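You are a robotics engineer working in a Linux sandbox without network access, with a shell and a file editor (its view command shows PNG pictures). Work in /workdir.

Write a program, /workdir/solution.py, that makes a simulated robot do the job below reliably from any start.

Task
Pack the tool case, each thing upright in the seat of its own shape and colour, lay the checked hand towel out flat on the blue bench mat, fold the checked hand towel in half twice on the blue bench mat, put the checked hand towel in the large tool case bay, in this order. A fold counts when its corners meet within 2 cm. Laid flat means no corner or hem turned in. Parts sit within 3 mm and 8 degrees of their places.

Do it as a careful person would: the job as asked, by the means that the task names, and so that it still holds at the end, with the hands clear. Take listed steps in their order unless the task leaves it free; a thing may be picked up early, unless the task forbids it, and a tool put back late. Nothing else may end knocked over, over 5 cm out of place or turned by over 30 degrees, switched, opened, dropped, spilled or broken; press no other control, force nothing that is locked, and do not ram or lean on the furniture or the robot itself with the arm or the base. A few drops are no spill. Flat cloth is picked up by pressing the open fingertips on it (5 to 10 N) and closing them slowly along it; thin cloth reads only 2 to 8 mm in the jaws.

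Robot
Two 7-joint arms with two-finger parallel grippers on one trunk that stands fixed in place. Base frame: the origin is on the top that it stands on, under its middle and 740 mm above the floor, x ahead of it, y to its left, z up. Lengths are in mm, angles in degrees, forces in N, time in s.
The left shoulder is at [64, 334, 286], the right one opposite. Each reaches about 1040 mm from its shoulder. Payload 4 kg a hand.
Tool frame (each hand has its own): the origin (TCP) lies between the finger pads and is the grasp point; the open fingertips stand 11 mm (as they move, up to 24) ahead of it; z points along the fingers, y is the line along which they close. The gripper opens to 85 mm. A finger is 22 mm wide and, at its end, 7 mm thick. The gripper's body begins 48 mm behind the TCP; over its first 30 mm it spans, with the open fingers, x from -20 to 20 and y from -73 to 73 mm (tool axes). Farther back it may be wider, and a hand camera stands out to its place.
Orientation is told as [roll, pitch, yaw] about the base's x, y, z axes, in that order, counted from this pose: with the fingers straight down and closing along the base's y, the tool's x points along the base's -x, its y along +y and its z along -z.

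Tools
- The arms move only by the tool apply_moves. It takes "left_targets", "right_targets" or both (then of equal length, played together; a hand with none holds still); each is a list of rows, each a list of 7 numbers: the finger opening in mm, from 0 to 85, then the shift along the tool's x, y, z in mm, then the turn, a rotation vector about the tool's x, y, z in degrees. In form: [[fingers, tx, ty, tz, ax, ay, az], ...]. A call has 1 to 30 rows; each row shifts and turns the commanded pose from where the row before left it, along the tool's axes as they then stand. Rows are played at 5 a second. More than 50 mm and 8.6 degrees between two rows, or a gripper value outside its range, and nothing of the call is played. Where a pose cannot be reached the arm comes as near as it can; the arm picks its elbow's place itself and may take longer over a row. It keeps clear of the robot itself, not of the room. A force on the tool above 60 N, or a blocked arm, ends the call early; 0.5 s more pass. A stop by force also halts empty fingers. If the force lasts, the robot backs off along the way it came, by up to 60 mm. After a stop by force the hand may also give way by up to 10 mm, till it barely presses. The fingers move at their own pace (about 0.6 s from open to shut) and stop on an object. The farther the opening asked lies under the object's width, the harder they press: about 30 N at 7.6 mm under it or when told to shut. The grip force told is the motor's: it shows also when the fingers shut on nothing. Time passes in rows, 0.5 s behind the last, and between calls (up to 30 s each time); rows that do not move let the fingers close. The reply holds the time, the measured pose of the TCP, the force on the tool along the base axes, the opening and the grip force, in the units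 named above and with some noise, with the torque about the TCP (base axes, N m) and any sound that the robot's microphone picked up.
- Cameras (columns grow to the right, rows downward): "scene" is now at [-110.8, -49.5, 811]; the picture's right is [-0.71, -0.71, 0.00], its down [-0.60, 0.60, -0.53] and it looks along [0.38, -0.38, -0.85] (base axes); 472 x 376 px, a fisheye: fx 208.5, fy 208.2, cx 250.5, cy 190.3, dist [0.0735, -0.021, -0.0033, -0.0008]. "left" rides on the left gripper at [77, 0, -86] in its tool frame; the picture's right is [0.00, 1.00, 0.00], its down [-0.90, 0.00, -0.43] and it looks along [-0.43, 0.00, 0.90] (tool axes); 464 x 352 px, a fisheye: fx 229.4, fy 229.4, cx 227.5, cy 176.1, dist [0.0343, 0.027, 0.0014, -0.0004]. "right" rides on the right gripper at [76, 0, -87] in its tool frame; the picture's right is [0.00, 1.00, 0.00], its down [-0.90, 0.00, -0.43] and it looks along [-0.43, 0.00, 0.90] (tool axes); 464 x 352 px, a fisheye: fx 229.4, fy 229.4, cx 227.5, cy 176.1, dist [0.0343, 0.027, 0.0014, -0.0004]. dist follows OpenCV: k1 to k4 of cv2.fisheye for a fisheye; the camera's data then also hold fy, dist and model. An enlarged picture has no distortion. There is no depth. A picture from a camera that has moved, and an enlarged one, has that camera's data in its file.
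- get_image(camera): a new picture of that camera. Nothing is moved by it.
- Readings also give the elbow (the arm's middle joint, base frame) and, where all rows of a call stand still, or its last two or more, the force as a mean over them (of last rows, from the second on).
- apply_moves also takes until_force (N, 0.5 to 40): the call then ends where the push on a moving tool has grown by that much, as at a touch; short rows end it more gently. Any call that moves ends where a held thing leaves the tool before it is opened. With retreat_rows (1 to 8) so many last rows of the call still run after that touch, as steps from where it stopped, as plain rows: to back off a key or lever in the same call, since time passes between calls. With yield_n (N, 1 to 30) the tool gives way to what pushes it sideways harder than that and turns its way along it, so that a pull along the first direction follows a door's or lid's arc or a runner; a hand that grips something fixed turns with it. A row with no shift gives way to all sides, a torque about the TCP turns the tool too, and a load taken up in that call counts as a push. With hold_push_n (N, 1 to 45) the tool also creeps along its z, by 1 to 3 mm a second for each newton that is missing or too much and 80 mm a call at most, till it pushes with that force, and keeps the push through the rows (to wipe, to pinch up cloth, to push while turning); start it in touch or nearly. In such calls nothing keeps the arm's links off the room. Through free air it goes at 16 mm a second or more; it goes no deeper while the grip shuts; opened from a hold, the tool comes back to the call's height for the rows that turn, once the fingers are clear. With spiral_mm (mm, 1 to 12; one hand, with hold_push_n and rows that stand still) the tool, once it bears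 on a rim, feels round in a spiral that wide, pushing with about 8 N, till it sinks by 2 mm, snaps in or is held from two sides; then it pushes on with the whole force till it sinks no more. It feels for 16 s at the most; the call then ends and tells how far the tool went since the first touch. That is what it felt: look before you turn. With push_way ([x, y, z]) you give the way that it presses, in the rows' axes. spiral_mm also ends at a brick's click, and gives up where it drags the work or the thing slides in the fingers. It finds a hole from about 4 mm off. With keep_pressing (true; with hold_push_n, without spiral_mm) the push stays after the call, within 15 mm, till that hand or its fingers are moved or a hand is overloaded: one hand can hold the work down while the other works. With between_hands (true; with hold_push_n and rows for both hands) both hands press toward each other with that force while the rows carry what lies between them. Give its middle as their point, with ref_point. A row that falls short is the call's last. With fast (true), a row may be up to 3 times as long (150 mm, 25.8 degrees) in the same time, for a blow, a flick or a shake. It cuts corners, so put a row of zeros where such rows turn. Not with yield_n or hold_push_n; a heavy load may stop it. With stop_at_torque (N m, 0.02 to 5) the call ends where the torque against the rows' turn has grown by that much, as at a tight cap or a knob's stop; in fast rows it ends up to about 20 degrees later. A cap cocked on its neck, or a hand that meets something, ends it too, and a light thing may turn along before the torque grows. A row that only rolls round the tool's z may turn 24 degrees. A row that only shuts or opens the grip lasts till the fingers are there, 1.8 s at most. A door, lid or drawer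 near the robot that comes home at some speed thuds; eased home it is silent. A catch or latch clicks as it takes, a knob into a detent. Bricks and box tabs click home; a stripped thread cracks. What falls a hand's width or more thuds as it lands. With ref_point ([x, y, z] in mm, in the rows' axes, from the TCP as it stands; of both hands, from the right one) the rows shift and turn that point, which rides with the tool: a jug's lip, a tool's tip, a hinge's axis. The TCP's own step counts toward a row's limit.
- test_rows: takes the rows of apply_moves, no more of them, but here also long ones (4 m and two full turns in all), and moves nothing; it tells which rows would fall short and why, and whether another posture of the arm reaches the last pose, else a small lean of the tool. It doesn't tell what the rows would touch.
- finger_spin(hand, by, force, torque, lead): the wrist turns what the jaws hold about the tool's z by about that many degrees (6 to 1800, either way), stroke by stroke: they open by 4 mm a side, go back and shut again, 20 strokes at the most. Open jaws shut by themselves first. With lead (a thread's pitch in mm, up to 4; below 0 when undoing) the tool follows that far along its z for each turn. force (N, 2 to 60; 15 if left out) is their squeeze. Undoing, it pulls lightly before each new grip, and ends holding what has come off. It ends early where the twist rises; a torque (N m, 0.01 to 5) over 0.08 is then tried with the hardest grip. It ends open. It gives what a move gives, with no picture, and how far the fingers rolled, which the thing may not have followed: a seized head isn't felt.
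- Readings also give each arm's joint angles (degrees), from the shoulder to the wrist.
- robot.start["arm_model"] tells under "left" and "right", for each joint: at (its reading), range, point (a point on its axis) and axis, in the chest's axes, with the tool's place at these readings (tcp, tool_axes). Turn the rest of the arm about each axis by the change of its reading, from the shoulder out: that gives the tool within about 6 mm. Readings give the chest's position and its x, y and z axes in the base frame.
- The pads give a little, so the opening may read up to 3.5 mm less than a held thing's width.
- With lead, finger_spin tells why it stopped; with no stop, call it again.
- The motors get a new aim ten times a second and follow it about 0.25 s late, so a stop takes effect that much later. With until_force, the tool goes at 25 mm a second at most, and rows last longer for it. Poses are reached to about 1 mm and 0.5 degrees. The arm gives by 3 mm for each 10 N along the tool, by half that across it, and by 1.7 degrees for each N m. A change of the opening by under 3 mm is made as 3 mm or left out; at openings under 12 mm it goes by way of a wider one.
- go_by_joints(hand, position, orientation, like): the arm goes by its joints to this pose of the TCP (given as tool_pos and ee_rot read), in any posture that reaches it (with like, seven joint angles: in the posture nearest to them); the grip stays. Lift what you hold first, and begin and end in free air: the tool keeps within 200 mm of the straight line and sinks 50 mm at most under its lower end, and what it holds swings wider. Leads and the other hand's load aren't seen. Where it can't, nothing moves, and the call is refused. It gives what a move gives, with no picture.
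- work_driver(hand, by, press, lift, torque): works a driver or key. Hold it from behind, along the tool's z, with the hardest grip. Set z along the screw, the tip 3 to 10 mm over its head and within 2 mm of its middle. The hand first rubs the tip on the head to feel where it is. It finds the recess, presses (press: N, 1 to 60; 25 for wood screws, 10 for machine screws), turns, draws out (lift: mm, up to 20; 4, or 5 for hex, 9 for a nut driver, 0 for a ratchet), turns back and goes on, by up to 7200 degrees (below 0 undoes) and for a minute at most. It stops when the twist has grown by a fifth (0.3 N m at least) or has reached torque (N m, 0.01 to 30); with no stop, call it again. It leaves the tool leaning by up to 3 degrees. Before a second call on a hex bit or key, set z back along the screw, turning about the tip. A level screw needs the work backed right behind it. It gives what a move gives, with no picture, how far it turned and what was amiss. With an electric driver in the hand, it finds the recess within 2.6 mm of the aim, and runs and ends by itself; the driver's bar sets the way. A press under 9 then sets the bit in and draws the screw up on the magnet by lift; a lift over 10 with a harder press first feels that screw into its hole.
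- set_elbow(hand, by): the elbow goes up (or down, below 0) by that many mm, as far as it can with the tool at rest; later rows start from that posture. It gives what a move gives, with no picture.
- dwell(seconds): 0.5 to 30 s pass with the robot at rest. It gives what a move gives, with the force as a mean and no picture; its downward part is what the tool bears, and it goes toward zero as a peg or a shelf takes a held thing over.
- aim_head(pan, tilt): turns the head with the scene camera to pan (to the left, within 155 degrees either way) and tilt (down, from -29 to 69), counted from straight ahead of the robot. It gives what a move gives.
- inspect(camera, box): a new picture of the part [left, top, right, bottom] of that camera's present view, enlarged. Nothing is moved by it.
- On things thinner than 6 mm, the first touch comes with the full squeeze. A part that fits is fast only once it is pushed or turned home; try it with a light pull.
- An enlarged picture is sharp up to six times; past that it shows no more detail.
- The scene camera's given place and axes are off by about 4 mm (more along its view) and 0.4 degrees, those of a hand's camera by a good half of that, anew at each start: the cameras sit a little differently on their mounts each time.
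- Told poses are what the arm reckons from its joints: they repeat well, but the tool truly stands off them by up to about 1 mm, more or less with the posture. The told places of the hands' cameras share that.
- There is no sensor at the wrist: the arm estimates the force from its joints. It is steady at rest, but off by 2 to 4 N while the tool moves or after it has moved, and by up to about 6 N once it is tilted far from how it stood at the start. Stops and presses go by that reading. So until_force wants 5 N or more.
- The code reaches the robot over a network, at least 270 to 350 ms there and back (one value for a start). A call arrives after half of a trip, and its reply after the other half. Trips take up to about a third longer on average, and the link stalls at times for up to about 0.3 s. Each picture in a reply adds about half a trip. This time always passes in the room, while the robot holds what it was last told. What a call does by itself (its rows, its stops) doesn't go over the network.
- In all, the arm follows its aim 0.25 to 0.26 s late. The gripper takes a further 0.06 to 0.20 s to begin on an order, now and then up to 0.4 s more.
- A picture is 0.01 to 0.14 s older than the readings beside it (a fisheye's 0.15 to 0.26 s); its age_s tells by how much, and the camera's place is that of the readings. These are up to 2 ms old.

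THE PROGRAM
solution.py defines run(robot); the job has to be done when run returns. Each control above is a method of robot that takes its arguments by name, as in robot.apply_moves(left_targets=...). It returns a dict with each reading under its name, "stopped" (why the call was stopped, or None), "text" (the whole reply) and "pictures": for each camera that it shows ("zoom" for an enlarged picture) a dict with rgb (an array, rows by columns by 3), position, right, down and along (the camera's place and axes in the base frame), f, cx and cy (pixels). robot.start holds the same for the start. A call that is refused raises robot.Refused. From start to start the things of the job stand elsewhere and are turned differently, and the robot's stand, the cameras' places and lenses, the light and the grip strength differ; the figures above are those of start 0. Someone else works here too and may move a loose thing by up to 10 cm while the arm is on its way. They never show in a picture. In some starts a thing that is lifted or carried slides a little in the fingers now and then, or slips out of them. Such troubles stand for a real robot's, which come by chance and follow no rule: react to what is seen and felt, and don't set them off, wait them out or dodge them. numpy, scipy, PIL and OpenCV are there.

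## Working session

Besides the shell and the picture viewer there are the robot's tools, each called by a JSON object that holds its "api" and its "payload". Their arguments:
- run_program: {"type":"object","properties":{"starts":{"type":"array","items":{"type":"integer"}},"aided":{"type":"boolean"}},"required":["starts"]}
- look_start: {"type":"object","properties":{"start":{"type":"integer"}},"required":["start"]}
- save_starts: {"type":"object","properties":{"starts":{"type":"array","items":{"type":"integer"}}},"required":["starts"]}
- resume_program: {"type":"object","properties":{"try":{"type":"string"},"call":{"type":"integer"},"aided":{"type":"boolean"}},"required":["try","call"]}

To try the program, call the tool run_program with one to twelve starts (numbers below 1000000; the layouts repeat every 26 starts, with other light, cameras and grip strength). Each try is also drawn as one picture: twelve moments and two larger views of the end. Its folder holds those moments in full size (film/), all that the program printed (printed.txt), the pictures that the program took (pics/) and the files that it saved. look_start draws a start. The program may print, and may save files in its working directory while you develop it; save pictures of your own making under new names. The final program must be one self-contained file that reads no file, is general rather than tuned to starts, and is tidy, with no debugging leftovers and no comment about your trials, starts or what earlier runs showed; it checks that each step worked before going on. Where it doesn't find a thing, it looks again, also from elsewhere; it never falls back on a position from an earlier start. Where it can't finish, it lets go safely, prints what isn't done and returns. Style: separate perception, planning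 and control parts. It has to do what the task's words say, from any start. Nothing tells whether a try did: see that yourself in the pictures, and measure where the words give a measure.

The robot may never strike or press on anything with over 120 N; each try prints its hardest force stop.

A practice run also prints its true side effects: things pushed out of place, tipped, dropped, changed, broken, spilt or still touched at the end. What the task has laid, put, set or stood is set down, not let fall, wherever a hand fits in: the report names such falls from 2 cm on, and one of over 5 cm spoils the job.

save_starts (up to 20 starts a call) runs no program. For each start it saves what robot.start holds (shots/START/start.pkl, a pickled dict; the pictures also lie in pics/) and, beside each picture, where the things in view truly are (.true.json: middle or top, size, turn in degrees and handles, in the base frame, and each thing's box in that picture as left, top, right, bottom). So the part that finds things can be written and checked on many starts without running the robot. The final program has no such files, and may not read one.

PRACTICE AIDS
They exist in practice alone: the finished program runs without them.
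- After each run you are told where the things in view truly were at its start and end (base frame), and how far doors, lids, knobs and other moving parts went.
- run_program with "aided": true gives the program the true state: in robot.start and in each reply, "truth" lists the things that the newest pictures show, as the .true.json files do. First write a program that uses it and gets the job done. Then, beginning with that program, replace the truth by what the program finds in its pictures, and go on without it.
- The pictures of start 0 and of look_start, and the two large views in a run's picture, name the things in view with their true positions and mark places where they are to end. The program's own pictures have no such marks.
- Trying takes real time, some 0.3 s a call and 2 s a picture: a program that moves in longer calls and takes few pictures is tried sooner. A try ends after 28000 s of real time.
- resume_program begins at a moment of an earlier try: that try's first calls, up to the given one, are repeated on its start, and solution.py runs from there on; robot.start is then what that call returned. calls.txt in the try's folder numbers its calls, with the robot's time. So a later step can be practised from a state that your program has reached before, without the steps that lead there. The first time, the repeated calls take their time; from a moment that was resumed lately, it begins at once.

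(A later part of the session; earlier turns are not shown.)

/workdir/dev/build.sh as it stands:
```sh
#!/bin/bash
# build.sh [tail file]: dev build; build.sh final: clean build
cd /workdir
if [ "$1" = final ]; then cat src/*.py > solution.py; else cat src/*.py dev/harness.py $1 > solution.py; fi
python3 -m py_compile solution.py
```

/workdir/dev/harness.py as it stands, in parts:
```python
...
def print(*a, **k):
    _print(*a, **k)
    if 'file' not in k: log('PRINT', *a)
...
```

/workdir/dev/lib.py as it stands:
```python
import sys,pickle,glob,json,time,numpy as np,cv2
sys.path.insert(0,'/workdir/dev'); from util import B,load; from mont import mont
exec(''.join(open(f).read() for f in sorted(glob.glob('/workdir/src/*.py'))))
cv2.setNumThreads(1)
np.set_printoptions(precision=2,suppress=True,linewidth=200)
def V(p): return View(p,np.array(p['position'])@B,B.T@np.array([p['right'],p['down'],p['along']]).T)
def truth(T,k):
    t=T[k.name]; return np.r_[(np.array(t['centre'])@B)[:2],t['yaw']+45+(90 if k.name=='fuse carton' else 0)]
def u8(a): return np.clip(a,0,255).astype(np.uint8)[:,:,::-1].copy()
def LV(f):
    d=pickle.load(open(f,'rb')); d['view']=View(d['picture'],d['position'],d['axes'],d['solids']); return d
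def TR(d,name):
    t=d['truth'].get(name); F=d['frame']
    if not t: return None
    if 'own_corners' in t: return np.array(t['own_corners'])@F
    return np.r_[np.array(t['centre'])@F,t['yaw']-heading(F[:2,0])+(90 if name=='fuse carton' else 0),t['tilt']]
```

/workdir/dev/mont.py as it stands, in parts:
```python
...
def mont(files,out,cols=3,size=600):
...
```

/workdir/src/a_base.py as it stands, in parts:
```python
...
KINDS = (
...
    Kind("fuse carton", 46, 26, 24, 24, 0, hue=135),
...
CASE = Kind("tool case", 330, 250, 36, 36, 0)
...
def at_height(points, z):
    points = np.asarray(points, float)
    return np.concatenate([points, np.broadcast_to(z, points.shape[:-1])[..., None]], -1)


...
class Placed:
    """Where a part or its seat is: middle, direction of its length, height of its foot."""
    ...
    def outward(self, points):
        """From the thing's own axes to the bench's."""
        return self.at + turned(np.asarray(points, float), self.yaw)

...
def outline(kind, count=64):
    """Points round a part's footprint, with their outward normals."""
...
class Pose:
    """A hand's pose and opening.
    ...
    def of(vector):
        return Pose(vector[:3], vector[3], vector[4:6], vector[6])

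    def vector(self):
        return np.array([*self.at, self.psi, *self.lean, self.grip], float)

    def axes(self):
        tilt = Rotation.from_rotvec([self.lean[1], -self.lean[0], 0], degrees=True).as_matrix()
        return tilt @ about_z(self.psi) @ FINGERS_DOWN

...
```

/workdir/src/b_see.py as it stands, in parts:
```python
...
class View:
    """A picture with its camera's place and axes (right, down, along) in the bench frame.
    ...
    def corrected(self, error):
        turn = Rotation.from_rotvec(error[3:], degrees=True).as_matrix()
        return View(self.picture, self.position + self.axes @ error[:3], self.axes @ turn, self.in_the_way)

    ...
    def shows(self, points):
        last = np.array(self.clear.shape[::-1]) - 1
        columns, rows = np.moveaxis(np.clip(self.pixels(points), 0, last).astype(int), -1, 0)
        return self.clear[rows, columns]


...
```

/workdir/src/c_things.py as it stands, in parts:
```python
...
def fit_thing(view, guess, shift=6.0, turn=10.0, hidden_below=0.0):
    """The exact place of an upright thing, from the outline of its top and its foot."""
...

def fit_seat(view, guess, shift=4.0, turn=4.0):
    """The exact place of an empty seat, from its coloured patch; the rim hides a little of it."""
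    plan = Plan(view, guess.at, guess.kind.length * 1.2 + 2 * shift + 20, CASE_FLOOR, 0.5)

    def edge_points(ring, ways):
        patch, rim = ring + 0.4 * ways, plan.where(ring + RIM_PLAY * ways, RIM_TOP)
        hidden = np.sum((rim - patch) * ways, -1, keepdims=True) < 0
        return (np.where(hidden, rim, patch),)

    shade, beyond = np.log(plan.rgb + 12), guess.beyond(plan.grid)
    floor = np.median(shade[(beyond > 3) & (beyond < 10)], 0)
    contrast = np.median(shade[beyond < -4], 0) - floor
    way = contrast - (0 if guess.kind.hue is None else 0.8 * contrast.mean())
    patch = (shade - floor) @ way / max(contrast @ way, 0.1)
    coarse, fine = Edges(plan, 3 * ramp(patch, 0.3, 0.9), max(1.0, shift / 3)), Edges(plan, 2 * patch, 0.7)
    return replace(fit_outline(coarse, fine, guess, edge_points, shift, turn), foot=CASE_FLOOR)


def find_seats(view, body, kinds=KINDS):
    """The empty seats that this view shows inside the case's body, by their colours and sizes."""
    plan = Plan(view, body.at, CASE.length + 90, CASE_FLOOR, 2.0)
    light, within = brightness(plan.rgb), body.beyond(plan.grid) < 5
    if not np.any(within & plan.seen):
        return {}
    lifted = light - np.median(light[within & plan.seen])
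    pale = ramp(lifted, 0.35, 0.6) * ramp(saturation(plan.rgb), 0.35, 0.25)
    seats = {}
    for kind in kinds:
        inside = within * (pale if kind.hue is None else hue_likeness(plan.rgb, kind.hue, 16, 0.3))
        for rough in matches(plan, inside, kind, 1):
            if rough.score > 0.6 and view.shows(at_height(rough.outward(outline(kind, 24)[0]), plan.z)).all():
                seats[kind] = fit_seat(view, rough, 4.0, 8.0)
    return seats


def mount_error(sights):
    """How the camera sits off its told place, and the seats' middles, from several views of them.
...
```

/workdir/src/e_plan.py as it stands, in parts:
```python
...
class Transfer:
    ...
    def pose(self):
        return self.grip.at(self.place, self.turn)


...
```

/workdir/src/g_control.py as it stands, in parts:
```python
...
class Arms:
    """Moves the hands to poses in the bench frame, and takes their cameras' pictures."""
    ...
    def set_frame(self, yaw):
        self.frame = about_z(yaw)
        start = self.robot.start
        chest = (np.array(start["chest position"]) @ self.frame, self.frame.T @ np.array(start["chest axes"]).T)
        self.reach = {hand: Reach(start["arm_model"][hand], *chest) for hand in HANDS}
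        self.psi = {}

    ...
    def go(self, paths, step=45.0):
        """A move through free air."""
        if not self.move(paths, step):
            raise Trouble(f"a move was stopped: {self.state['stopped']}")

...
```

```bash
cd /workdir; sed -n 7,20p runs/016_start2/log.txt | cut -c1-380; python3 - <<'E'
import sys; sys.path.insert(0,'dev')
from lib import *
for s in (2,6):
  for f in sorted(glob.glob(f'runs/016_start{s}/views/*.pkl'))[1:8]:
    d=LV(f); P=Pose.of(d['pose']['right']); v=d['view']
    print(d['who'],(v.position-P.at)@P.axes(),(P.axes().T@v.axes).ravel().round(3),v.picture.get('age_s'))
E
```

```text
[8|10|c4]   find_seats [('battery', [899.7, -9.2], 0.31), ('roll', [966.3, 38.0], 0.29), ('tin', [971.5, -22.2], 0.28), ('carton', [973.9, 103.8], 0.29), ('splitter', [901.5, 37.7], 0.35), ('reel', [972.8, -71.6], 0.28), ('finder', [907.4, 97.7], 0.29), ('adaptor', [902.4, -61.6], 0.34)]
[11|13|c6] go_to_look<find_case r [937.6  13.3 151.3 269.9   1.7   0.6  85. ] e[ 0.6 -0.8  1.3 -0.1] w85.2 gf0.1 F[-0.3 -0.  -0.3] j[-32, 62, -12, 34, 11, 83, 69] 
[11|14|c7] view find_case<<module> right
[11|14|c7]   find_seats [('battery', [900.3, -9.0], 0.48), ('roll', [968.1, 36.7], 0.46), ('tin', [971.9, -24.1], 0.5), ('carton', [975.6, 104.0], 0.46), ('reel', [972.2, -73.0], 0.41), ('finder', [906.8, 97.0], 0.49), ('adaptor', [903.1, -63.6], 0.47)]
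[15|17|c9] go_to_look<find_case r [911.6  74.  109.3 189.8   0.2  -0.1  85. ] e[-0.3 -0.  -0.7 -0.2] w85.2 gf0.1 F[ 0.5 -0.6  0.1] j[-22, 63, 2, 37, -1, 80, -12] 
[15|18|c10] view find_case<<module> right
[15|19|c10]   find_seats [('roll', [966.6, 35.3], 0.5), ('carton', [973.9, 101.9], 0.51), ('splitter', [900.9, 34.3], 0.5), ('finder', [905.5, 95.2], 0.5)]
[18|21|c12] go_to_look<find_case r [911.8 -46.2 110.3 169.9  -0.    0.5  85. ] e[-0.2 -0.3  0.3 -0.1] w85.2 gf0.1 F[-0.7  0.7 -1.2] j[-31, 56, 5, 52, -5, 72, -20] 
[18|22|c13] view find_case<<module> right
[18|22|c13]   find_seats [('battery', [898.4, -10.7], 0.48), ('tin', [969.2, -23.6], 0.5), ('reel', [969.8, -72.2], 0.51), ('adaptor', [901.0, -63.6], 0.53)]
[22|25|c15] go_to_look<find_case r [937.   15.3 149.7  89.9   2.   -0.1  85. ] e[ 0.   1.2 -0.3 -0.1] w85.2 gf0.0 F[-0.2 -1.3 -2. ] j[-22, 61, 21, 35, -18, 83, -101] 
[22|26|c16] view find_case<<module> right
[22|26|c16]   find_seats [('battery', [897.4, -10.2], 0.46), ('roll', [964.9, 37.9], 0.41), ('tin', [968.6, -22.7], 0.48), ('carton', [972.1, 104.4], 0.38), ('splitter', [899.1, 36.9], 0.49), ('reel', [968.9, -71.6], 0.49), ('finder', [903.3, 97.3], 0.38), ('adaptor', [900.1, -62.9], 0.54)]
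[22|26|c16]   mount_error ([-0.44, -0.73, 2.56, -0.0, -0.28, 0.07], [('battery', [899.4, -9.8]), ('roll', [966.3, 37.1]), ('tin', [969.7, -22.8]), ('carton', [973.7, 103.0]), ('splitter', [901.2, 36.3]), ('reel', [969.9, -71.1]), ('finder', [905.8, 96.4]), ('adaptor', [901.9, -62.3])])
find_case<<module> [ 74.17   0.94 -87.03] [-0.   -0.9  -0.43  1.   -0.    0.   -0.   -0.43  0.9 ] 0.197
find_case<<module> [ 74.15   0.5  -85.95] [ 0.   -0.9  -0.43  1.   -0.    0.   -0.   -0.43  0.9 ] 0.181
find_case<<module> [ 76.21   1.39 -86.43] [ 0.   -0.9  -0.43  1.    0.    0.   -0.   -0.43  0.9 ] 0.185
find_case<<module> [ 76.99   0.69 -86.74] [ 0.   -0.9  -0.43  1.    0.    0.   -0.   -0.43  0.9 ] 0.19
find_case<<module> [ 77.03  -1.49 -86.17] [ 0.   -0.9  -0.43  1.    0.    0.    0.   -0.43  0.9 ] 0.181
search<<module> [ 76.08   1.34 -84.23] [-0.01 -0.9  -0.43  1.   -0.01 -0.    0.   -0.43  0.9 ] 0.184
search<<module> [ 76.37   0.75 -83.51] [-0.   -0.9  -0.43  1.   -0.   -0.01  0.   -0.43  0.9 ] 0.201
find_case<<module> [ 75.68  -1.57 -86.37] [-0.   -0.9  -0.43  1.   -0.   -0.   -0.   -0.43  0.9 ] 0.229
find_case<<module> [ 76.08  -1.82 -85.9 ] [-0.   -0.9  -0.43  1.   -0.    0.   -0.   -0.43  0.9 ] 0.225
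find_case<<module> [ 74.38  -0.72 -86.76] [ 0.   -0.9  -0.43  1.    0.   -0.    0.   -0.43  0.9 ] 0.25
find_case<<module> [ 74.21   0.15 -86.37] [-0.   -0.9  -0.43  1.   -0.    0.   -0.   -0.43  0.9 ] 0.233
find_case<<module> [ 75.52   1.96 -86.27] [ 0.   -0.9  -0.43  1.    0.   -0.    0.   -0.43  0.9 ] 0.248
search<<module> [ 71.79   0.45 -83.94] [-0.   -0.9  -0.43  1.    0.   -0.    0.   -0.43  0.9 ] 0.241
search<<module> [ 71.86   0.41 -82.33] [ 0.   -0.9  -0.43  1.    0.   -0.    0.   -0.43  0.9 ] 0.219
```

```bash
cd /workdir; cat > dev/tail_x.py <<'E'
def dev(robot):
    arms=Arms(robot); arms.set_frame(-45.)
    for tgt in (Pose(np.array([900.,0,150]),270),Pose(np.array([900.,0,150]),90),Pose(np.array([700.,-190,110]),180),Pose(np.array([700.,-190,60]),180),Pose(np.array([900.,0,50]),180),Pose(np.array([901.,1,50]),180),Pose(np.array([900.,0,50]),180)):
        arms.go({'right':[tgt]}); o=[(arms.pose('right').vector()-tgt.vector())[:6]]
        for i in range(3):
            arms.state=robot.dwell(seconds=.5); o.append((arms.pose('right').vector()-tgt.vector())[:6])
        r=robot.get_image(camera='right'); p=r['pictures']['right']; P=arms.pose('right')
        print(*o,(np.array(p['position'])@arms.frame-P.at)@P.axes(), 'right_tool_pos' in r)
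E
dev/build.sh dev/tail_x.py
```

```text
(no output)
```

{"api": "run_program", "payload": {"starts": [2]}}

```text
start 2: the program ran to its end; ended at 52 s after 35 calls; force stops 0; side effects: none; picture: runs/017_start2/film.png
truly, at the start (base frame, mm): solder reel middle [227.0, -470.0, 15.0], turned -146.0 degrees; signal finder middle [272.0, -550.0, 17.0], turned 72.0 degrees; flux tin middle [182.0, -400.0, 11.0], turned -103.0 degrees; aerial splitter middle [335.0, -629.0, 14.0], turned -76.0 degrees; fuse carton middle [445.0, -650.0, 12.0], turned -127.0 degrees; tape roll middle [431.0, -732.0, 10.0], turned -99.0 degrees; meter battery middle [526.0, -777.0, 9.0], turned -133.0 degrees; power adaptor middle [566.0, -833.0, 23.0], turned -47.0 degrees; checked hand towel middle [669.0, -272.0, 19.0], its own corners [[649.0, -323.0, 1.0], [561.0, -227.0, 2.0], [594.0, -211.0, 1.0], [771.0, -286.0, 1.0]], 21% lying open; blue bench mat top [332.0, -269.0, 3.0], turned -45.0 degrees; large tool case bay top [552.0, -530.0, 5.0], turned -45.0 degrees
truly, at the end (base frame, mm): solder reel middle [227.0, -470.0, 15.0], turned -146.0 degrees; signal finder middle [272.0, -550.0, 17.0], turned 72.0 degrees; flux tin middle [182.0, -400.0, 11.0], turned -103.0 degrees; aerial splitter middle [335.0, -629.0, 14.0], turned -76.0 degrees; fuse carton middle [445.0, -650.0, 12.0], turned -127.0 degrees; tape roll middle [431.0, -732.0, 10.0], turned -99.0 degrees; meter battery middle [526.0, -777.0, 9.0], turned -133.0 degrees; power adaptor middle [566.0, -833.0, 23.0], turned -47.0 degrees; checked hand towel middle [669.0, -272.0, 19.0], its own corners [[649.0, -323.0, 1.0], [561.0, -227.0, 2.0], [594.0, -211.0, 1.0], [771.0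, -286.0, 1.0]], 21% lying open; blue bench mat top [332.0, -269.0, 3.0], turned -45.0 degrees; large tool case bay top [552.0, -530.0, 5.0], turned -45.0 degrees; tool case middle [605.0, -583.0, 18.0], turned -45.0 degrees
[ 0.2  0.1  0.5  0.   0.1 -0.2] [-0.1 -0.1  0.4 -0.2  0.2 -0.1] [ 0.  -0.1  0.3 -0.2  0.2 -0.1] [-0.1 -0.1  0.3 -0.2  0.2 -0.1] [ 74.5   1.  -86.3] False
[ 0.1 -0.5  0.2 -0.1 -0.2  0. ] [ 0.1 -0.6  0.5  0.1 -0.2  0.1] [ 0.1 -0.6  0.5  0.1 -0.2  0.1] [ 0.1 -0.6  0.5  0.1 -0.2  0.1] [ 76.6  -1.  -86.3] False
[-0.3 -0.3  0.6  0.2  0.2  0. ] [-0.3 -0.3  0.4  0.2  0.1 -0.1] [-0.3 -0.3  0.5  0.2  0.2 -0.1] [-0.3 -0.3  0.5  0.2  0.1 -0.1] [ 76.4   1.1 -86.2] False
[-0.4  0.1  0.4 -0.3 -0.1  0. ] [-0.4  0.1  0.9 -0.3 -0.1  0. ] [-0.4  0.1  0.9 -0.3 -0.1  0. ] [-0.4  0.1  0.9 -0.3 -0.1  0. ] [ 76.6   1.  -86.2] False
[-0.8  1.2 -1.2  0.1 -0.3 -0.2] [ 0.   1.  -0.6  0.1 -0.2 -0.1] [ 0.   1.  -0.7  0.1 -0.2 -0.1] [-0.1  1.1 -0.7  0.1 -0.2 -0.1] [ 76.3   1.4 -86.6] False
[-0.1 -0.4  0.7  0.1 -0.1 -0.1] [-0.2 -0.4  0.5  0.1 -0.2 -0.1] [-0.2 -0.4  0.5  0.1 -0.2 -0.1] [-0.2 -0.4  0.5  0.1 -0.2 -0.1] [ 76.6   1.1 -86.3] False
[-0.1 -0.1 -0.3  0.1  0.4  0.3] [ 0.   0.  -0.3  0.1  0.4  0.3] [ 0.   0.  -0.2  0.1  0.4  0.3] [ 0.   0.  -0.2  0.1  0.4  0.3] [ 76.3   1.  -86.2] False
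```

```bash
cd /workdir; cat > dev/t6.py <<'E'
from lib import *
for s in (2,6):
  obs=[]; rel=[]
  for f in sorted(glob.glob(f'runs/016_start{s}/views/*.pkl'))[2:]:
    d=LV(f); p=d['picture']; F=d['frame']
    v=View(p,np.array(p['position'])@F,F.T@np.array([p['right'],p['down'],p['along']]).T,d['solids']); P=Pose.of(d['pose']['right'])
    rel.append((P,v))
    if d['who'].startswith('_aim2') or len(obs)>110: continue
    for k in KINDS:
        t=TR(d,k.name)
        if t is None or t[2]>30 or not k.hue or t[2]-k.height/2>6: continue
        g=Placed(k,t[:2],t[3],round(t[2]-k.height/2))
        if not v.shows(at_height(g.outward(outline(k,16)[0]*1.2),g.foot+k.body)).all(): continue
        o=fit_thing(v,g,6,4,15 if g.foot>4 else 0)
        if o.score>.45: obs.append((v,P,at_height(o.at,g.foot+k.body*.75),t[:2]))
  A=np.vstack([np.hstack([P.axes(),np.eye(3)[:,:2]]) for P,v in rel]); b=np.concatenate([v.position-P.at for P,v in rel])
  x=np.linalg.lstsq(A,b,rcond=None)[0]; print('mount+world',x,(A@x-b).std())
  rv=np.array([Rotation.from_matrix((rel[0][0].axes().T@rel[0][1].axes).T@P.axes().T@v.axes).as_rotvec(degrees=True) for P,v in rel]); print('rot scatter',rv.std(0))
  def res(e,world):
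    o=[]
    for v,P,X,t in obs:
        m=v.corrected(e[:6]); ray=m.axes@v.axes.T@(X-v.position); pos=m.position+np.r_[e[6:8]*world,0]
        o.append((pos+ray*(X[2]-pos[2])/ray[2])[:2]-t)
    return np.r_[np.ravel(o),e[:3]/5,e[3:6]/.5,e[6:]/10]
  for w in (0,1):
    r=least_squares(res,np.zeros(8),args=(w,)); print(s,len(obs),w,r.x,r.fun[:-8].std())
E
python3 dev/t6.py
```

```text
mount+world [ 75.74  -0.04 -86.23   0.96  -1.11] 0.3375781770942748
rot scatter [0.1  0.07 0.09]
2 30 0 [-2.45  0.93  2.03 -0.03 -0.1   0.1   0.    0.  ] 0.7428980642596331
2 30 1 [-1.57  1.11  1.56  0.17 -0.04  0.13 -0.98  1.22] 0.5333163599986075
mount+world [ 75.69  -0.05 -86.16  -1.56   0.31] 0.3594463584971192
rot scatter [0.1  0.06 0.1 ]
6 111 0 [ 1.17  3.73  2.24  0.62  0.03 -0.1   0.    0.  ] 0.5029271614423129
6 111 1 [-0.49  2.58  2.68  0.17  0.24 -0.    1.25 -0.57] 0.3658031588006186
```

```bash
cd /workdir; cat > dev/t5.py <<'E'
from lib import *
ims=[]
for n in (10,101,245,109,291,356):
    d=LV(f'runs/016_start6/views/{n:04d}.pkl'); v=d['view']; ims.append(u8(np.sqrt(v.rgb)*16))
mont(ims,'view/a.png',3,620)
E
python3 dev/t5.py
```

```text
(no output)
```

View /workdir/view/a.png

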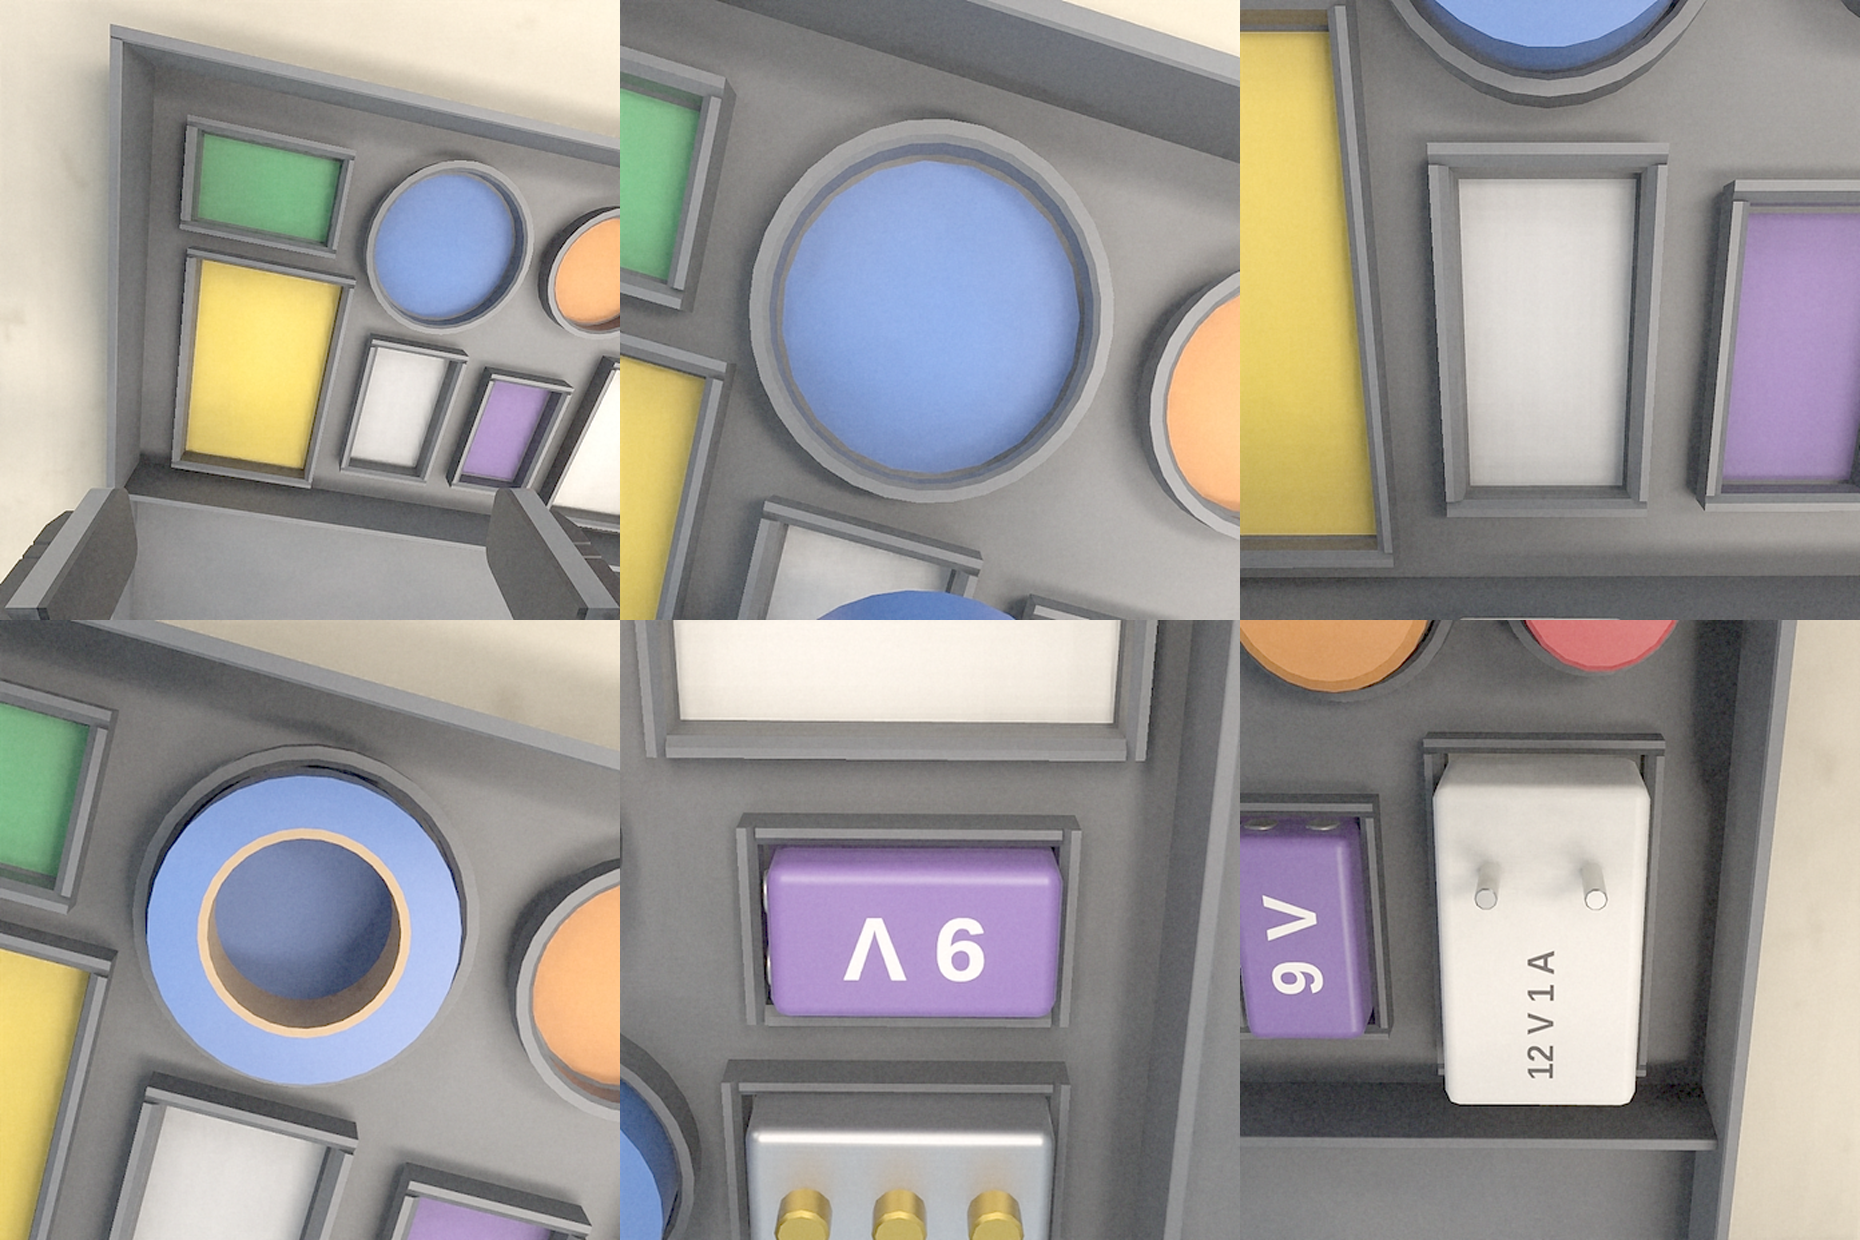

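```bash
cd /workdir; cat > dev/t6.py <<'E'
import lib
from lib import *
import itertools
src=open('src/c_things.py').read(); src=src[src.index('def fit_seat'):src.index('def find_seats')].replace('0.4 * ways','GROW * ways')
exec(src,lib.__dict__)
data={}
for s,e in ((2,[-1.57,1.11,1.56,0.17,-0.04,0.13,-0.98,1.22]),(6,[-0.49,2.58,2.68,0.17,0.24,0,1.25,-0.57])):
    L=[]
    for n in (7,10,13,16):
        d=LV(f'runs/016_start{s}/views/{n:04d}.pkl'); v=d['view'].corrected(np.array(e[:6])); v.position=v.position+np.r_[e[6:],0]
        L.append((v,find_seats(v,Placed(CASE,TR(d,'tool case')[:2] if TR(d,'tool case') is not None else np.array([840,16.])))))
    data[s]=L
for grow,play,top in itertools.product((0,.4),(1,1.5),(11,13,15)):
    lib.GROW,lib.RIM_PLAY,lib.RIM_TOP=grow,play,top; o=[]
    for s,L in data.items():
        S=[(v,{k:lib.fit_seat(v,g,2,2) for k,g in se.items()}) for v,se in L]
        e,m=mount_error(S)
        sc=np.concatenate([g.at-np.mean([se2[k].at for _,se2 in S if k in se2],0) for v,se in S for k,g in se.items()])
        o+=[round(sc.std(),2),round(np.mean([g.score for v,se in S for g in se.values()]),3),e]
    print(grow,play,top,*o)
E
python3 dev/t6.py
```

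```text
Traceback (most recent call last):
  File "/workdir/dev/t6.py", line 11, in <module>
    L.append((v,find_seats(v,Placed(CASE,TR(d,'tool case')[:2] if TR(d,'tool case') is not None else np.array([840,16.])))))
                ~~~~~~~~~~^^^^^^^^^^^^^^^^^^^^^^^^^^^^^^^^^^^^^^^^^^^^^^^^^^^^^^^^^^^^^^^^^^^^^^^^^^^^^^^^^^^^^^^^^^^^^^^^
  File "<string>", line 534, in find_seats
  File "<string>", line 16, in fit_seat
  File "<string>", line 438, in fit_outline
  File "<string>", line 360, in best_pose
  File "<string>", line 436, in score
  File "<string>", line 6, in edge_points
NameError: name 'GROW' is not defined
```

```bash
cd /workdir; ls; wc -l src/*.py dev/*.py; cat dev/build.sh; cat src/a_base.py
```

```text
__pycache__
dev
pics
runs
shots
solution.py
src
start0
view
  171 src/a_base.py
  191 src/b_see.py
  224 src/c_things.py
  176 src/e_plan.py
  132 src/g_control.py
  239 src/h_pack.py
   88 dev/harness.py
   16 dev/lib.py
   15 dev/mont.py
    8 dev/oview.py
   12 dev/sheet.py
   10 dev/t1.py
   24 dev/t2.py
   15 dev/t3.py
    5 dev/t4.py
    5 dev/t5.py
   20 dev/t6.py
   12 dev/tail_pack.py
    8 dev/tail_x.py
   28 dev/util.py
  101 dev/xlib.py
 1500 total
#!/bin/bash
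# build.sh [tail file]: dev build; build.sh final: clean build
cd /workdir
if [ "$1" = final ]; then cat src/*.py > solution.py; else cat src/*.py dev/harness.py $1 > solution.py; fi
python3 -m py_compile solution.py
"""Pack the tool case, then spread, fold and stow the checked hand towel.

All work is done in a bench frame that is found from the blue mat: it shares the
base frame's origin and z, and its first axis runs along the mat toward the case.
Lengths are in mm, angles in degrees, forces in N.
"""
from dataclasses import dataclass, replace
from functools import cached_property, lru_cache

import cv2
import numpy as np
from scipy.optimize import least_squares
from scipy.spatial.transform import Rotation


# =============================================================================
# The things of the job, and plain geometry
# =============================================================================

@dataclass(frozen=True)
class Kind:
    """A part: its footprint, its heights and how it and its seat look."""
    name: str
    length: float
    width: float
    body: float          # height of the body that the fingers can hold
    height: float        # height with knob, posts or prongs
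    coloured_from: float  # the part shows its own colour from this height up
    hue: float = None    # None for white and grey things
    round: bool = False
    posts: bool = False  # gold posts on top


KINDS = (
    Kind("meter battery", 46, 26, 17, 17, 0, hue=262),
    Kind("tape roll", 50, 50, 19, 19, 0, hue=224, round=True),
    Kind("flux tin", 38, 38, 22, 22, 16, hue=26, round=True),
    Kind("fuse carton", 46, 26, 24, 24, 0, hue=135),
    Kind("aerial splitter", 52, 30, 18, 28, 17, posts=True),
    Kind("solder reel", 28, 28, 30, 30, 28, hue=358, round=True),
    Kind("signal finder", 82, 52, 28, 34, 0, hue=50),
    Kind("power adaptor", 68, 40, 30, 46, 29),
)

MAT = Kind("bench mat", 456, 336, 3, 3, 0, hue=207)
CASE = Kind("tool case", 330, 250, 36, 36, 0)
CASE_FLOOR, CASE_WALL, BAY_LENGTH = 5.0, 5.0, 172.0
RIM_TOP, RIM_PLAY, RIM_WALL = 13.0, 1.5, 3.0


def unit(angle):
    angle = np.radians(angle)
    return np.stack([np.cos(angle), np.sin(angle)], -1)


def heading(vector):
    return np.degrees(np.arctan2(vector[..., 1], vector[..., 0]))


def wrap(angle, period=360.0):
    return (angle + period / 2) % period - period / 2


def turned(points, angle):
    """Points in the plane, turned about the origin; both arguments broadcast."""
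    c, s = np.cos(np.radians(angle)), np.sin(np.radians(angle))
    x, y = points[..., 0], points[..., 1]
    return np.stack([c * x - s * y, s * x + c * y], -1)


def norm(vectors):
    return np.linalg.norm(vectors, axis=-1)


def at_height(points, z):
    points = np.asarray(points, float)
    return np.concatenate([points, np.broadcast_to(z, points.shape[:-1])[..., None]], -1)


def about_z(angle):
    return Rotation.from_euler("z", angle, degrees=True).as_matrix()


@dataclass(eq=False)
class Placed:
    """Where a part or its seat is: middle, direction of its length, height of its foot."""
    kind: Kind
    at: np.ndarray
    yaw: float = 0.0
    foot: float = 0.0
    score: float = 0.0

    def outward(self, points):
        """From the thing's own axes to the bench's."""
        return self.at + turned(np.asarray(points, float), self.yaw)

    def inward(self, points):
        return turned(points - self.at, -self.yaw)

    def beyond(self, points):
        """How far points in the plane lie outside the footprint; below 0 inside."""
        local = self.inward(points)
        if self.kind.round:
            return norm(local) - self.kind.length / 2
        over = np.abs(local) - np.array([self.kind.length, self.kind.width]) / 2
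        return norm(np.maximum(over, 0)) + np.minimum(over.max(-1), 0)


def outline(kind, count=64):
    """Points round a part's footprint, with their outward normals."""
    if kind.round:
        normals = unit(np.arange(count) * 360.0 / count)
        return normals * kind.length / 2, normals
    half = np.array([kind.length, kind.width]) / 2
    points, normals = [], []
    for axis in (0, 1):
        share = half[1 - axis] / half.sum()
        along = np.linspace(-1, 1, max(4, round(count * share / 2))) * (half[1 - axis] - 3)
        for sign in (-1, 1):
            normal = np.eye(2)[axis] * sign
            points.append(normal * half + np.outer(along, np.eye(2)[1 - axis]))
            normals.append(np.tile(normal, (len(along), 1)))
    return np.vstack(points), np.vstack(normals)


@dataclass(frozen=True, eq=False)
class Pose:
    """A hand's pose and opening.

    psi is the way that the hand's camera looks; it is not wrapped, so it also tells how
    far the wrist is wound. lean is the way and the angle of the fingers off straight down.
    """
    at: np.ndarray
    psi: float
    lean: np.ndarray = (0.0, 0.0)
    grip: float = 85.0

    @staticmethod
    def of(vector):
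        return Pose(vector[:3], vector[3], vector[4:6], vector[6])

    def vector(self):
        return np.array([*self.at, self.psi, *self.lean, self.grip], float)

    def axes(self):
        tilt = Rotation.from_rotvec([self.lean[1], -self.lean[0], 0], degrees=True).as_matrix()
        return tilt @ about_z(self.psi) @ FINGERS_DOWN

    def but(self, z=None, **changes):
        pose = replace(self, **changes)
        return pose if z is None else replace(pose, at=at_height(pose.at[:2], z))

    def shifted(self, x=0.0, y=0.0, z=0.0):
        return self.but(at=np.add(self.at, [x, y, z]))

    def backed(self, distance):
        return self.but(at=self.at - distance * self.axes()[:, 2])

    def carried(self, source, target, turn):
        """The pose that takes what is held from one foot point to another, upright."""
        return self.but(at=target + about_z(turn) @ (self.at - source), psi=self.psi + turn,
                        lean=turned(np.asarray(self.lean, float), turn))


HANDS = ("left", "right")
FINGERS_DOWN = np.diag([-1.0, 1.0, -1.0])


def tip_reach(opening):
    """How far the fingertips stand ahead of the TCP: they swing forward as they close."""
    return 11 + 0.93 * (np.sqrt(57.15 ** 2 - (opening / 2 - 5) ** 2) - 43.1)
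```

```bash
cd /workdir; cat src/b_see.py
```

```text
# =============================================================================
# Perception: pictures and plan views
# =============================================================================

class View:
    """A picture with its camera's place and axes (right, down, along) in the bench frame.

    in_the_way holds clouds of points, each round a solid that hides what lies behind it.
    """

    def __init__(self, picture, position, axes, in_the_way=()):
        self.picture, self.position, self.axes, self.in_the_way = picture, position, axes, in_the_way

    @cached_property
    def clear(self):
        clear = np.zeros(self.rgb.shape[:2], np.uint8)
        clear[3:-3, 3:-3] = 1
        for solid in self.in_the_way:
            hull = cv2.convexHull(np.clip(self.pixels(solid), -9000, 9000).astype(np.int32))
            cv2.fillConvexPoly(clear, hull, 0)
            cv2.polylines(clear, [hull], True, 0, int(self.picture["f"] / 18))
        return clear > 0

    @cached_property
    def rgb(self):
        return np.ascontiguousarray(self.picture["rgb"], np.float32)

    @cached_property
    def bench(self):
        """The colour of the bare bench in this picture's light, or a usual one if none shows."""
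        small = self.rgb[::4, ::4]
        warmth, light = chroma(small)[..., 0], brightness(small)
        bare = (light > np.percentile(light, 95) - 0.4) & (warmth > 0.03) & (warmth < 0.45)
        if bare.mean() < 0.04:
            return np.float32([[[1.0, 0.94, 0.82]]]) * np.percentile(small.max(-1), 97)
        return np.median(small[bare], 0)[None, None]

    def corrected(self, error):
        turn = Rotation.from_rotvec(error[3:], degrees=True).as_matrix()
        return View(self.picture, self.position + self.axes @ error[:3], self.axes @ turn, self.in_the_way)

    def pixels(self, points):
        x, y, z = np.moveaxis((points - self.position) @ self.axes, -1, 0)
        lens = self.picture
        if lens.get("model") == "fisheye":
            radius = np.hypot(x, y) + 1e-9
            angle = np.arctan2(radius, z)
            bent = angle * (1 + sum(k * angle ** (2 * i + 2) for i, k in enumerate(lens["dist"])))
            scale = np.where(angle < 1.2, bent, 3 * angle) / radius
        else:
            scale = 1 / np.maximum(z, 1e-3)
        return np.stack([lens["cx"] + lens["f"] * x * scale,
                         lens["cy"] + lens.get("fy", lens["f"]) * y * scale], -1)

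    def shows(self, points):
        last = np.array(self.clear.shape[::-1]) - 1
        columns, rows = np.moveaxis(np.clip(self.pixels(points), 0, last).astype(int), -1, 0)
        return self.clear[rows, columns]


class Plan:
    """A view redrawn as seen from straight above, true to scale at height z."""

    def __init__(self, view, middle, size, z, step):
        self.view, self.z, self.step = view, z, step
        self.corner = np.asarray(middle, float) - np.asarray(size) / 2
        columns, rows = np.ceil(np.broadcast_to(size, 2) / step).astype(int)
        self.grid = self.corner + step * np.stack(np.meshgrid(np.arange(columns), np.arange(rows)), -1)
        points = at_height(self.grid, z)
        pixels = view.pixels(points).astype(np.float32)
        self.rgb = cv2.remap(view.rgb, pixels, None, cv2.INTER_LINEAR, borderMode=cv2.BORDER_REPLICATE)
        self.seen = view.shows(points)

    def blur(self, image, sigma):
        return cv2.GaussianBlur(np.asarray(image, np.float32), (0, 0), sigma / self.step)

    def disc(self, diameter):
        size = int(diameter / self.step) // 2 * 2 + 1
        return cv2.getStructuringElement(cv2.MORPH_ELLIPSE, (size, size))

    def closed(self, mask, gap):
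        return cv2.morphologyEx(mask.astype(np.uint8), cv2.MORPH_CLOSE, self.disc(gap)) > 0

    def bridged(self, image, gap):
        """A grey image with its dips filled in, where they are narrower than the gap."""
        return cv2.morphologyEx(image.astype(np.float32), cv2.MORPH_CLOSE, self.disc(gap))

    def opened(self, mask, width):
        return cv2.morphologyEx(mask.astype(np.uint8), cv2.MORPH_OPEN, self.disc(width)) > 0

    def sample(self, image, points):
        cells = ((points - self.corner) / self.step).astype(np.float32)
        flat = cells.reshape(-1, cells.shape[-2], 2)
        values = cv2.remap(np.asarray(image, np.float32), flat, None, cv2.INTER_LINEAR)
        return values.reshape(cells.shape[:-1] + np.shape(image)[2:])

    def where(self, points, z):
        """Where points that lie at another height show in this plan."""
        eye = self.view.position
        scale = (eye[2] - self.z) / (eye[2] - np.asarray(z, float))
        return eye[:2] + (points - eye[:2]) * scale[..., None]

    def blobs(self, mask, least_area):
        """Outer contours of a mask's patches, the largest first."""
        found, _ = cv2.findContours(mask.astype(np.uint8), cv2.RETR_EXTERNAL, cv2.CHAIN_APPROX_NONE)
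        contours = [self.corner + self.step * c[:, 0].astype(float) for c in found]
        return sorted((c for c in contours if area(c) >= least_area), key=area, reverse=True)

    def filled(self, contour):
        mask = np.zeros(self.seen.shape, np.uint8)
        cv2.fillPoly(mask, [np.round((contour - self.corner) / self.step).astype(np.int32)], 1)
        return mask > 0


def area(contour):
    return cv2.contourArea(contour.astype(np.float32))


def rectangle(contour):
    """Middle, length, width and direction of the smallest rectangle round a contour."""
    middle, (a, b), angle = cv2.minAreaRect(contour.astype(np.float32))
    return np.array(middle), max(a, b), min(a, b), wrap(angle if a >= b else angle + 90, 180)


def ramp(value, low, high):
    return np.clip((value - low) / (high - low), 0, 1)


def hue_likeness(rgb, hue, spread, least_saturation):
    h, s, v = cv2.split(cv2.cvtColor(rgb, cv2.COLOR_RGB2HSV))
    return (ramp(np.abs(wrap(h - hue)), spread + 4, spread - 4)
            * ramp(s, least_saturation - 0.07, least_saturation + 0.07) * ramp(v, 25, 50))


def brightness(rgb):
    return np.log(rgb.max(-1) + 12)


def saturation(rgb):
    return np.ptp(rgb, axis=-1) / (rgb.max(-1) + 1)


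def chroma(rgb):
    """Two colour channels that shading leaves alone: warmth and greenness."""
    r, g, b = cv2.split(np.log(rgb + 12))
    return np.dstack([r - b, g - (r + b) / 2])


class Edges:
    """How strong an edge is, at any place of a plan and across any direction.

    With a single channel, only edges count at which it falls outward.
    """

    def __init__(self, plan, channels, sigma):
        smooth = plan.blur(channels, sigma) * (2.5 * sigma / plan.step / 2)
        gx, gy = (cv2.Sobel(smooth, cv2.CV_32F, dx, 1 - dx, ksize=1) for dx in (1, 0))
        self.plan, self.signed = plan, smooth.ndim == 2
        layers = (gx, gy) if self.signed else ((gx * gx).sum(2), (gx * gy).sum(2), (gy * gy).sum(2))
        self.layers = np.dstack(layers) * cv2.erode(plan.seen.astype(np.uint8), plan.disc(3 * sigma))[..., None]

    def across(self, points, normals):
        values = self.plan.sample(self.layers, points)
        nx, ny = normals[..., 0], normals[..., 1]
        if self.signed:
            strength = np.maximum(-values[..., 0] * nx - values[..., 1] * ny, 0)
        else:
            excess = (values[..., 0] - values[..., 2]) * (nx * nx - ny * ny) + 4 * values[..., 1] * nx * ny
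            strength = np.sqrt(np.maximum(excess, 0))
        return strength / (1 + strength)

    def ways(self):
        """Each cell's edge as a vector at twice its angle, of a length under 1."""
        xx, xy, yy = cv2.split(self.layers)
        total = xx + yy + 1e-6
        scale = 1 / (np.sqrt(total) + total)
        return (xx - yy) * scale, 2 * xy * scale


def best_pose(score, start, shift, turn, rounds=4):
    """Grid search, coarse to fine, for the (x, y, yaw) with the highest score."""
    best = np.array(start, float)
    steps = np.array([shift, shift, turn], float)
    for _ in range(rounds):
        axes = [np.linspace(-s, s, 5) if s else np.zeros(1) for s in steps]
        poses = best + np.stack(np.meshgrid(*axes), -1).reshape(-1, 3)
        scores = score(poses)
        best, steps = poses[np.argmax(scores)], steps / 2.5
    return best, float(scores.max())
```

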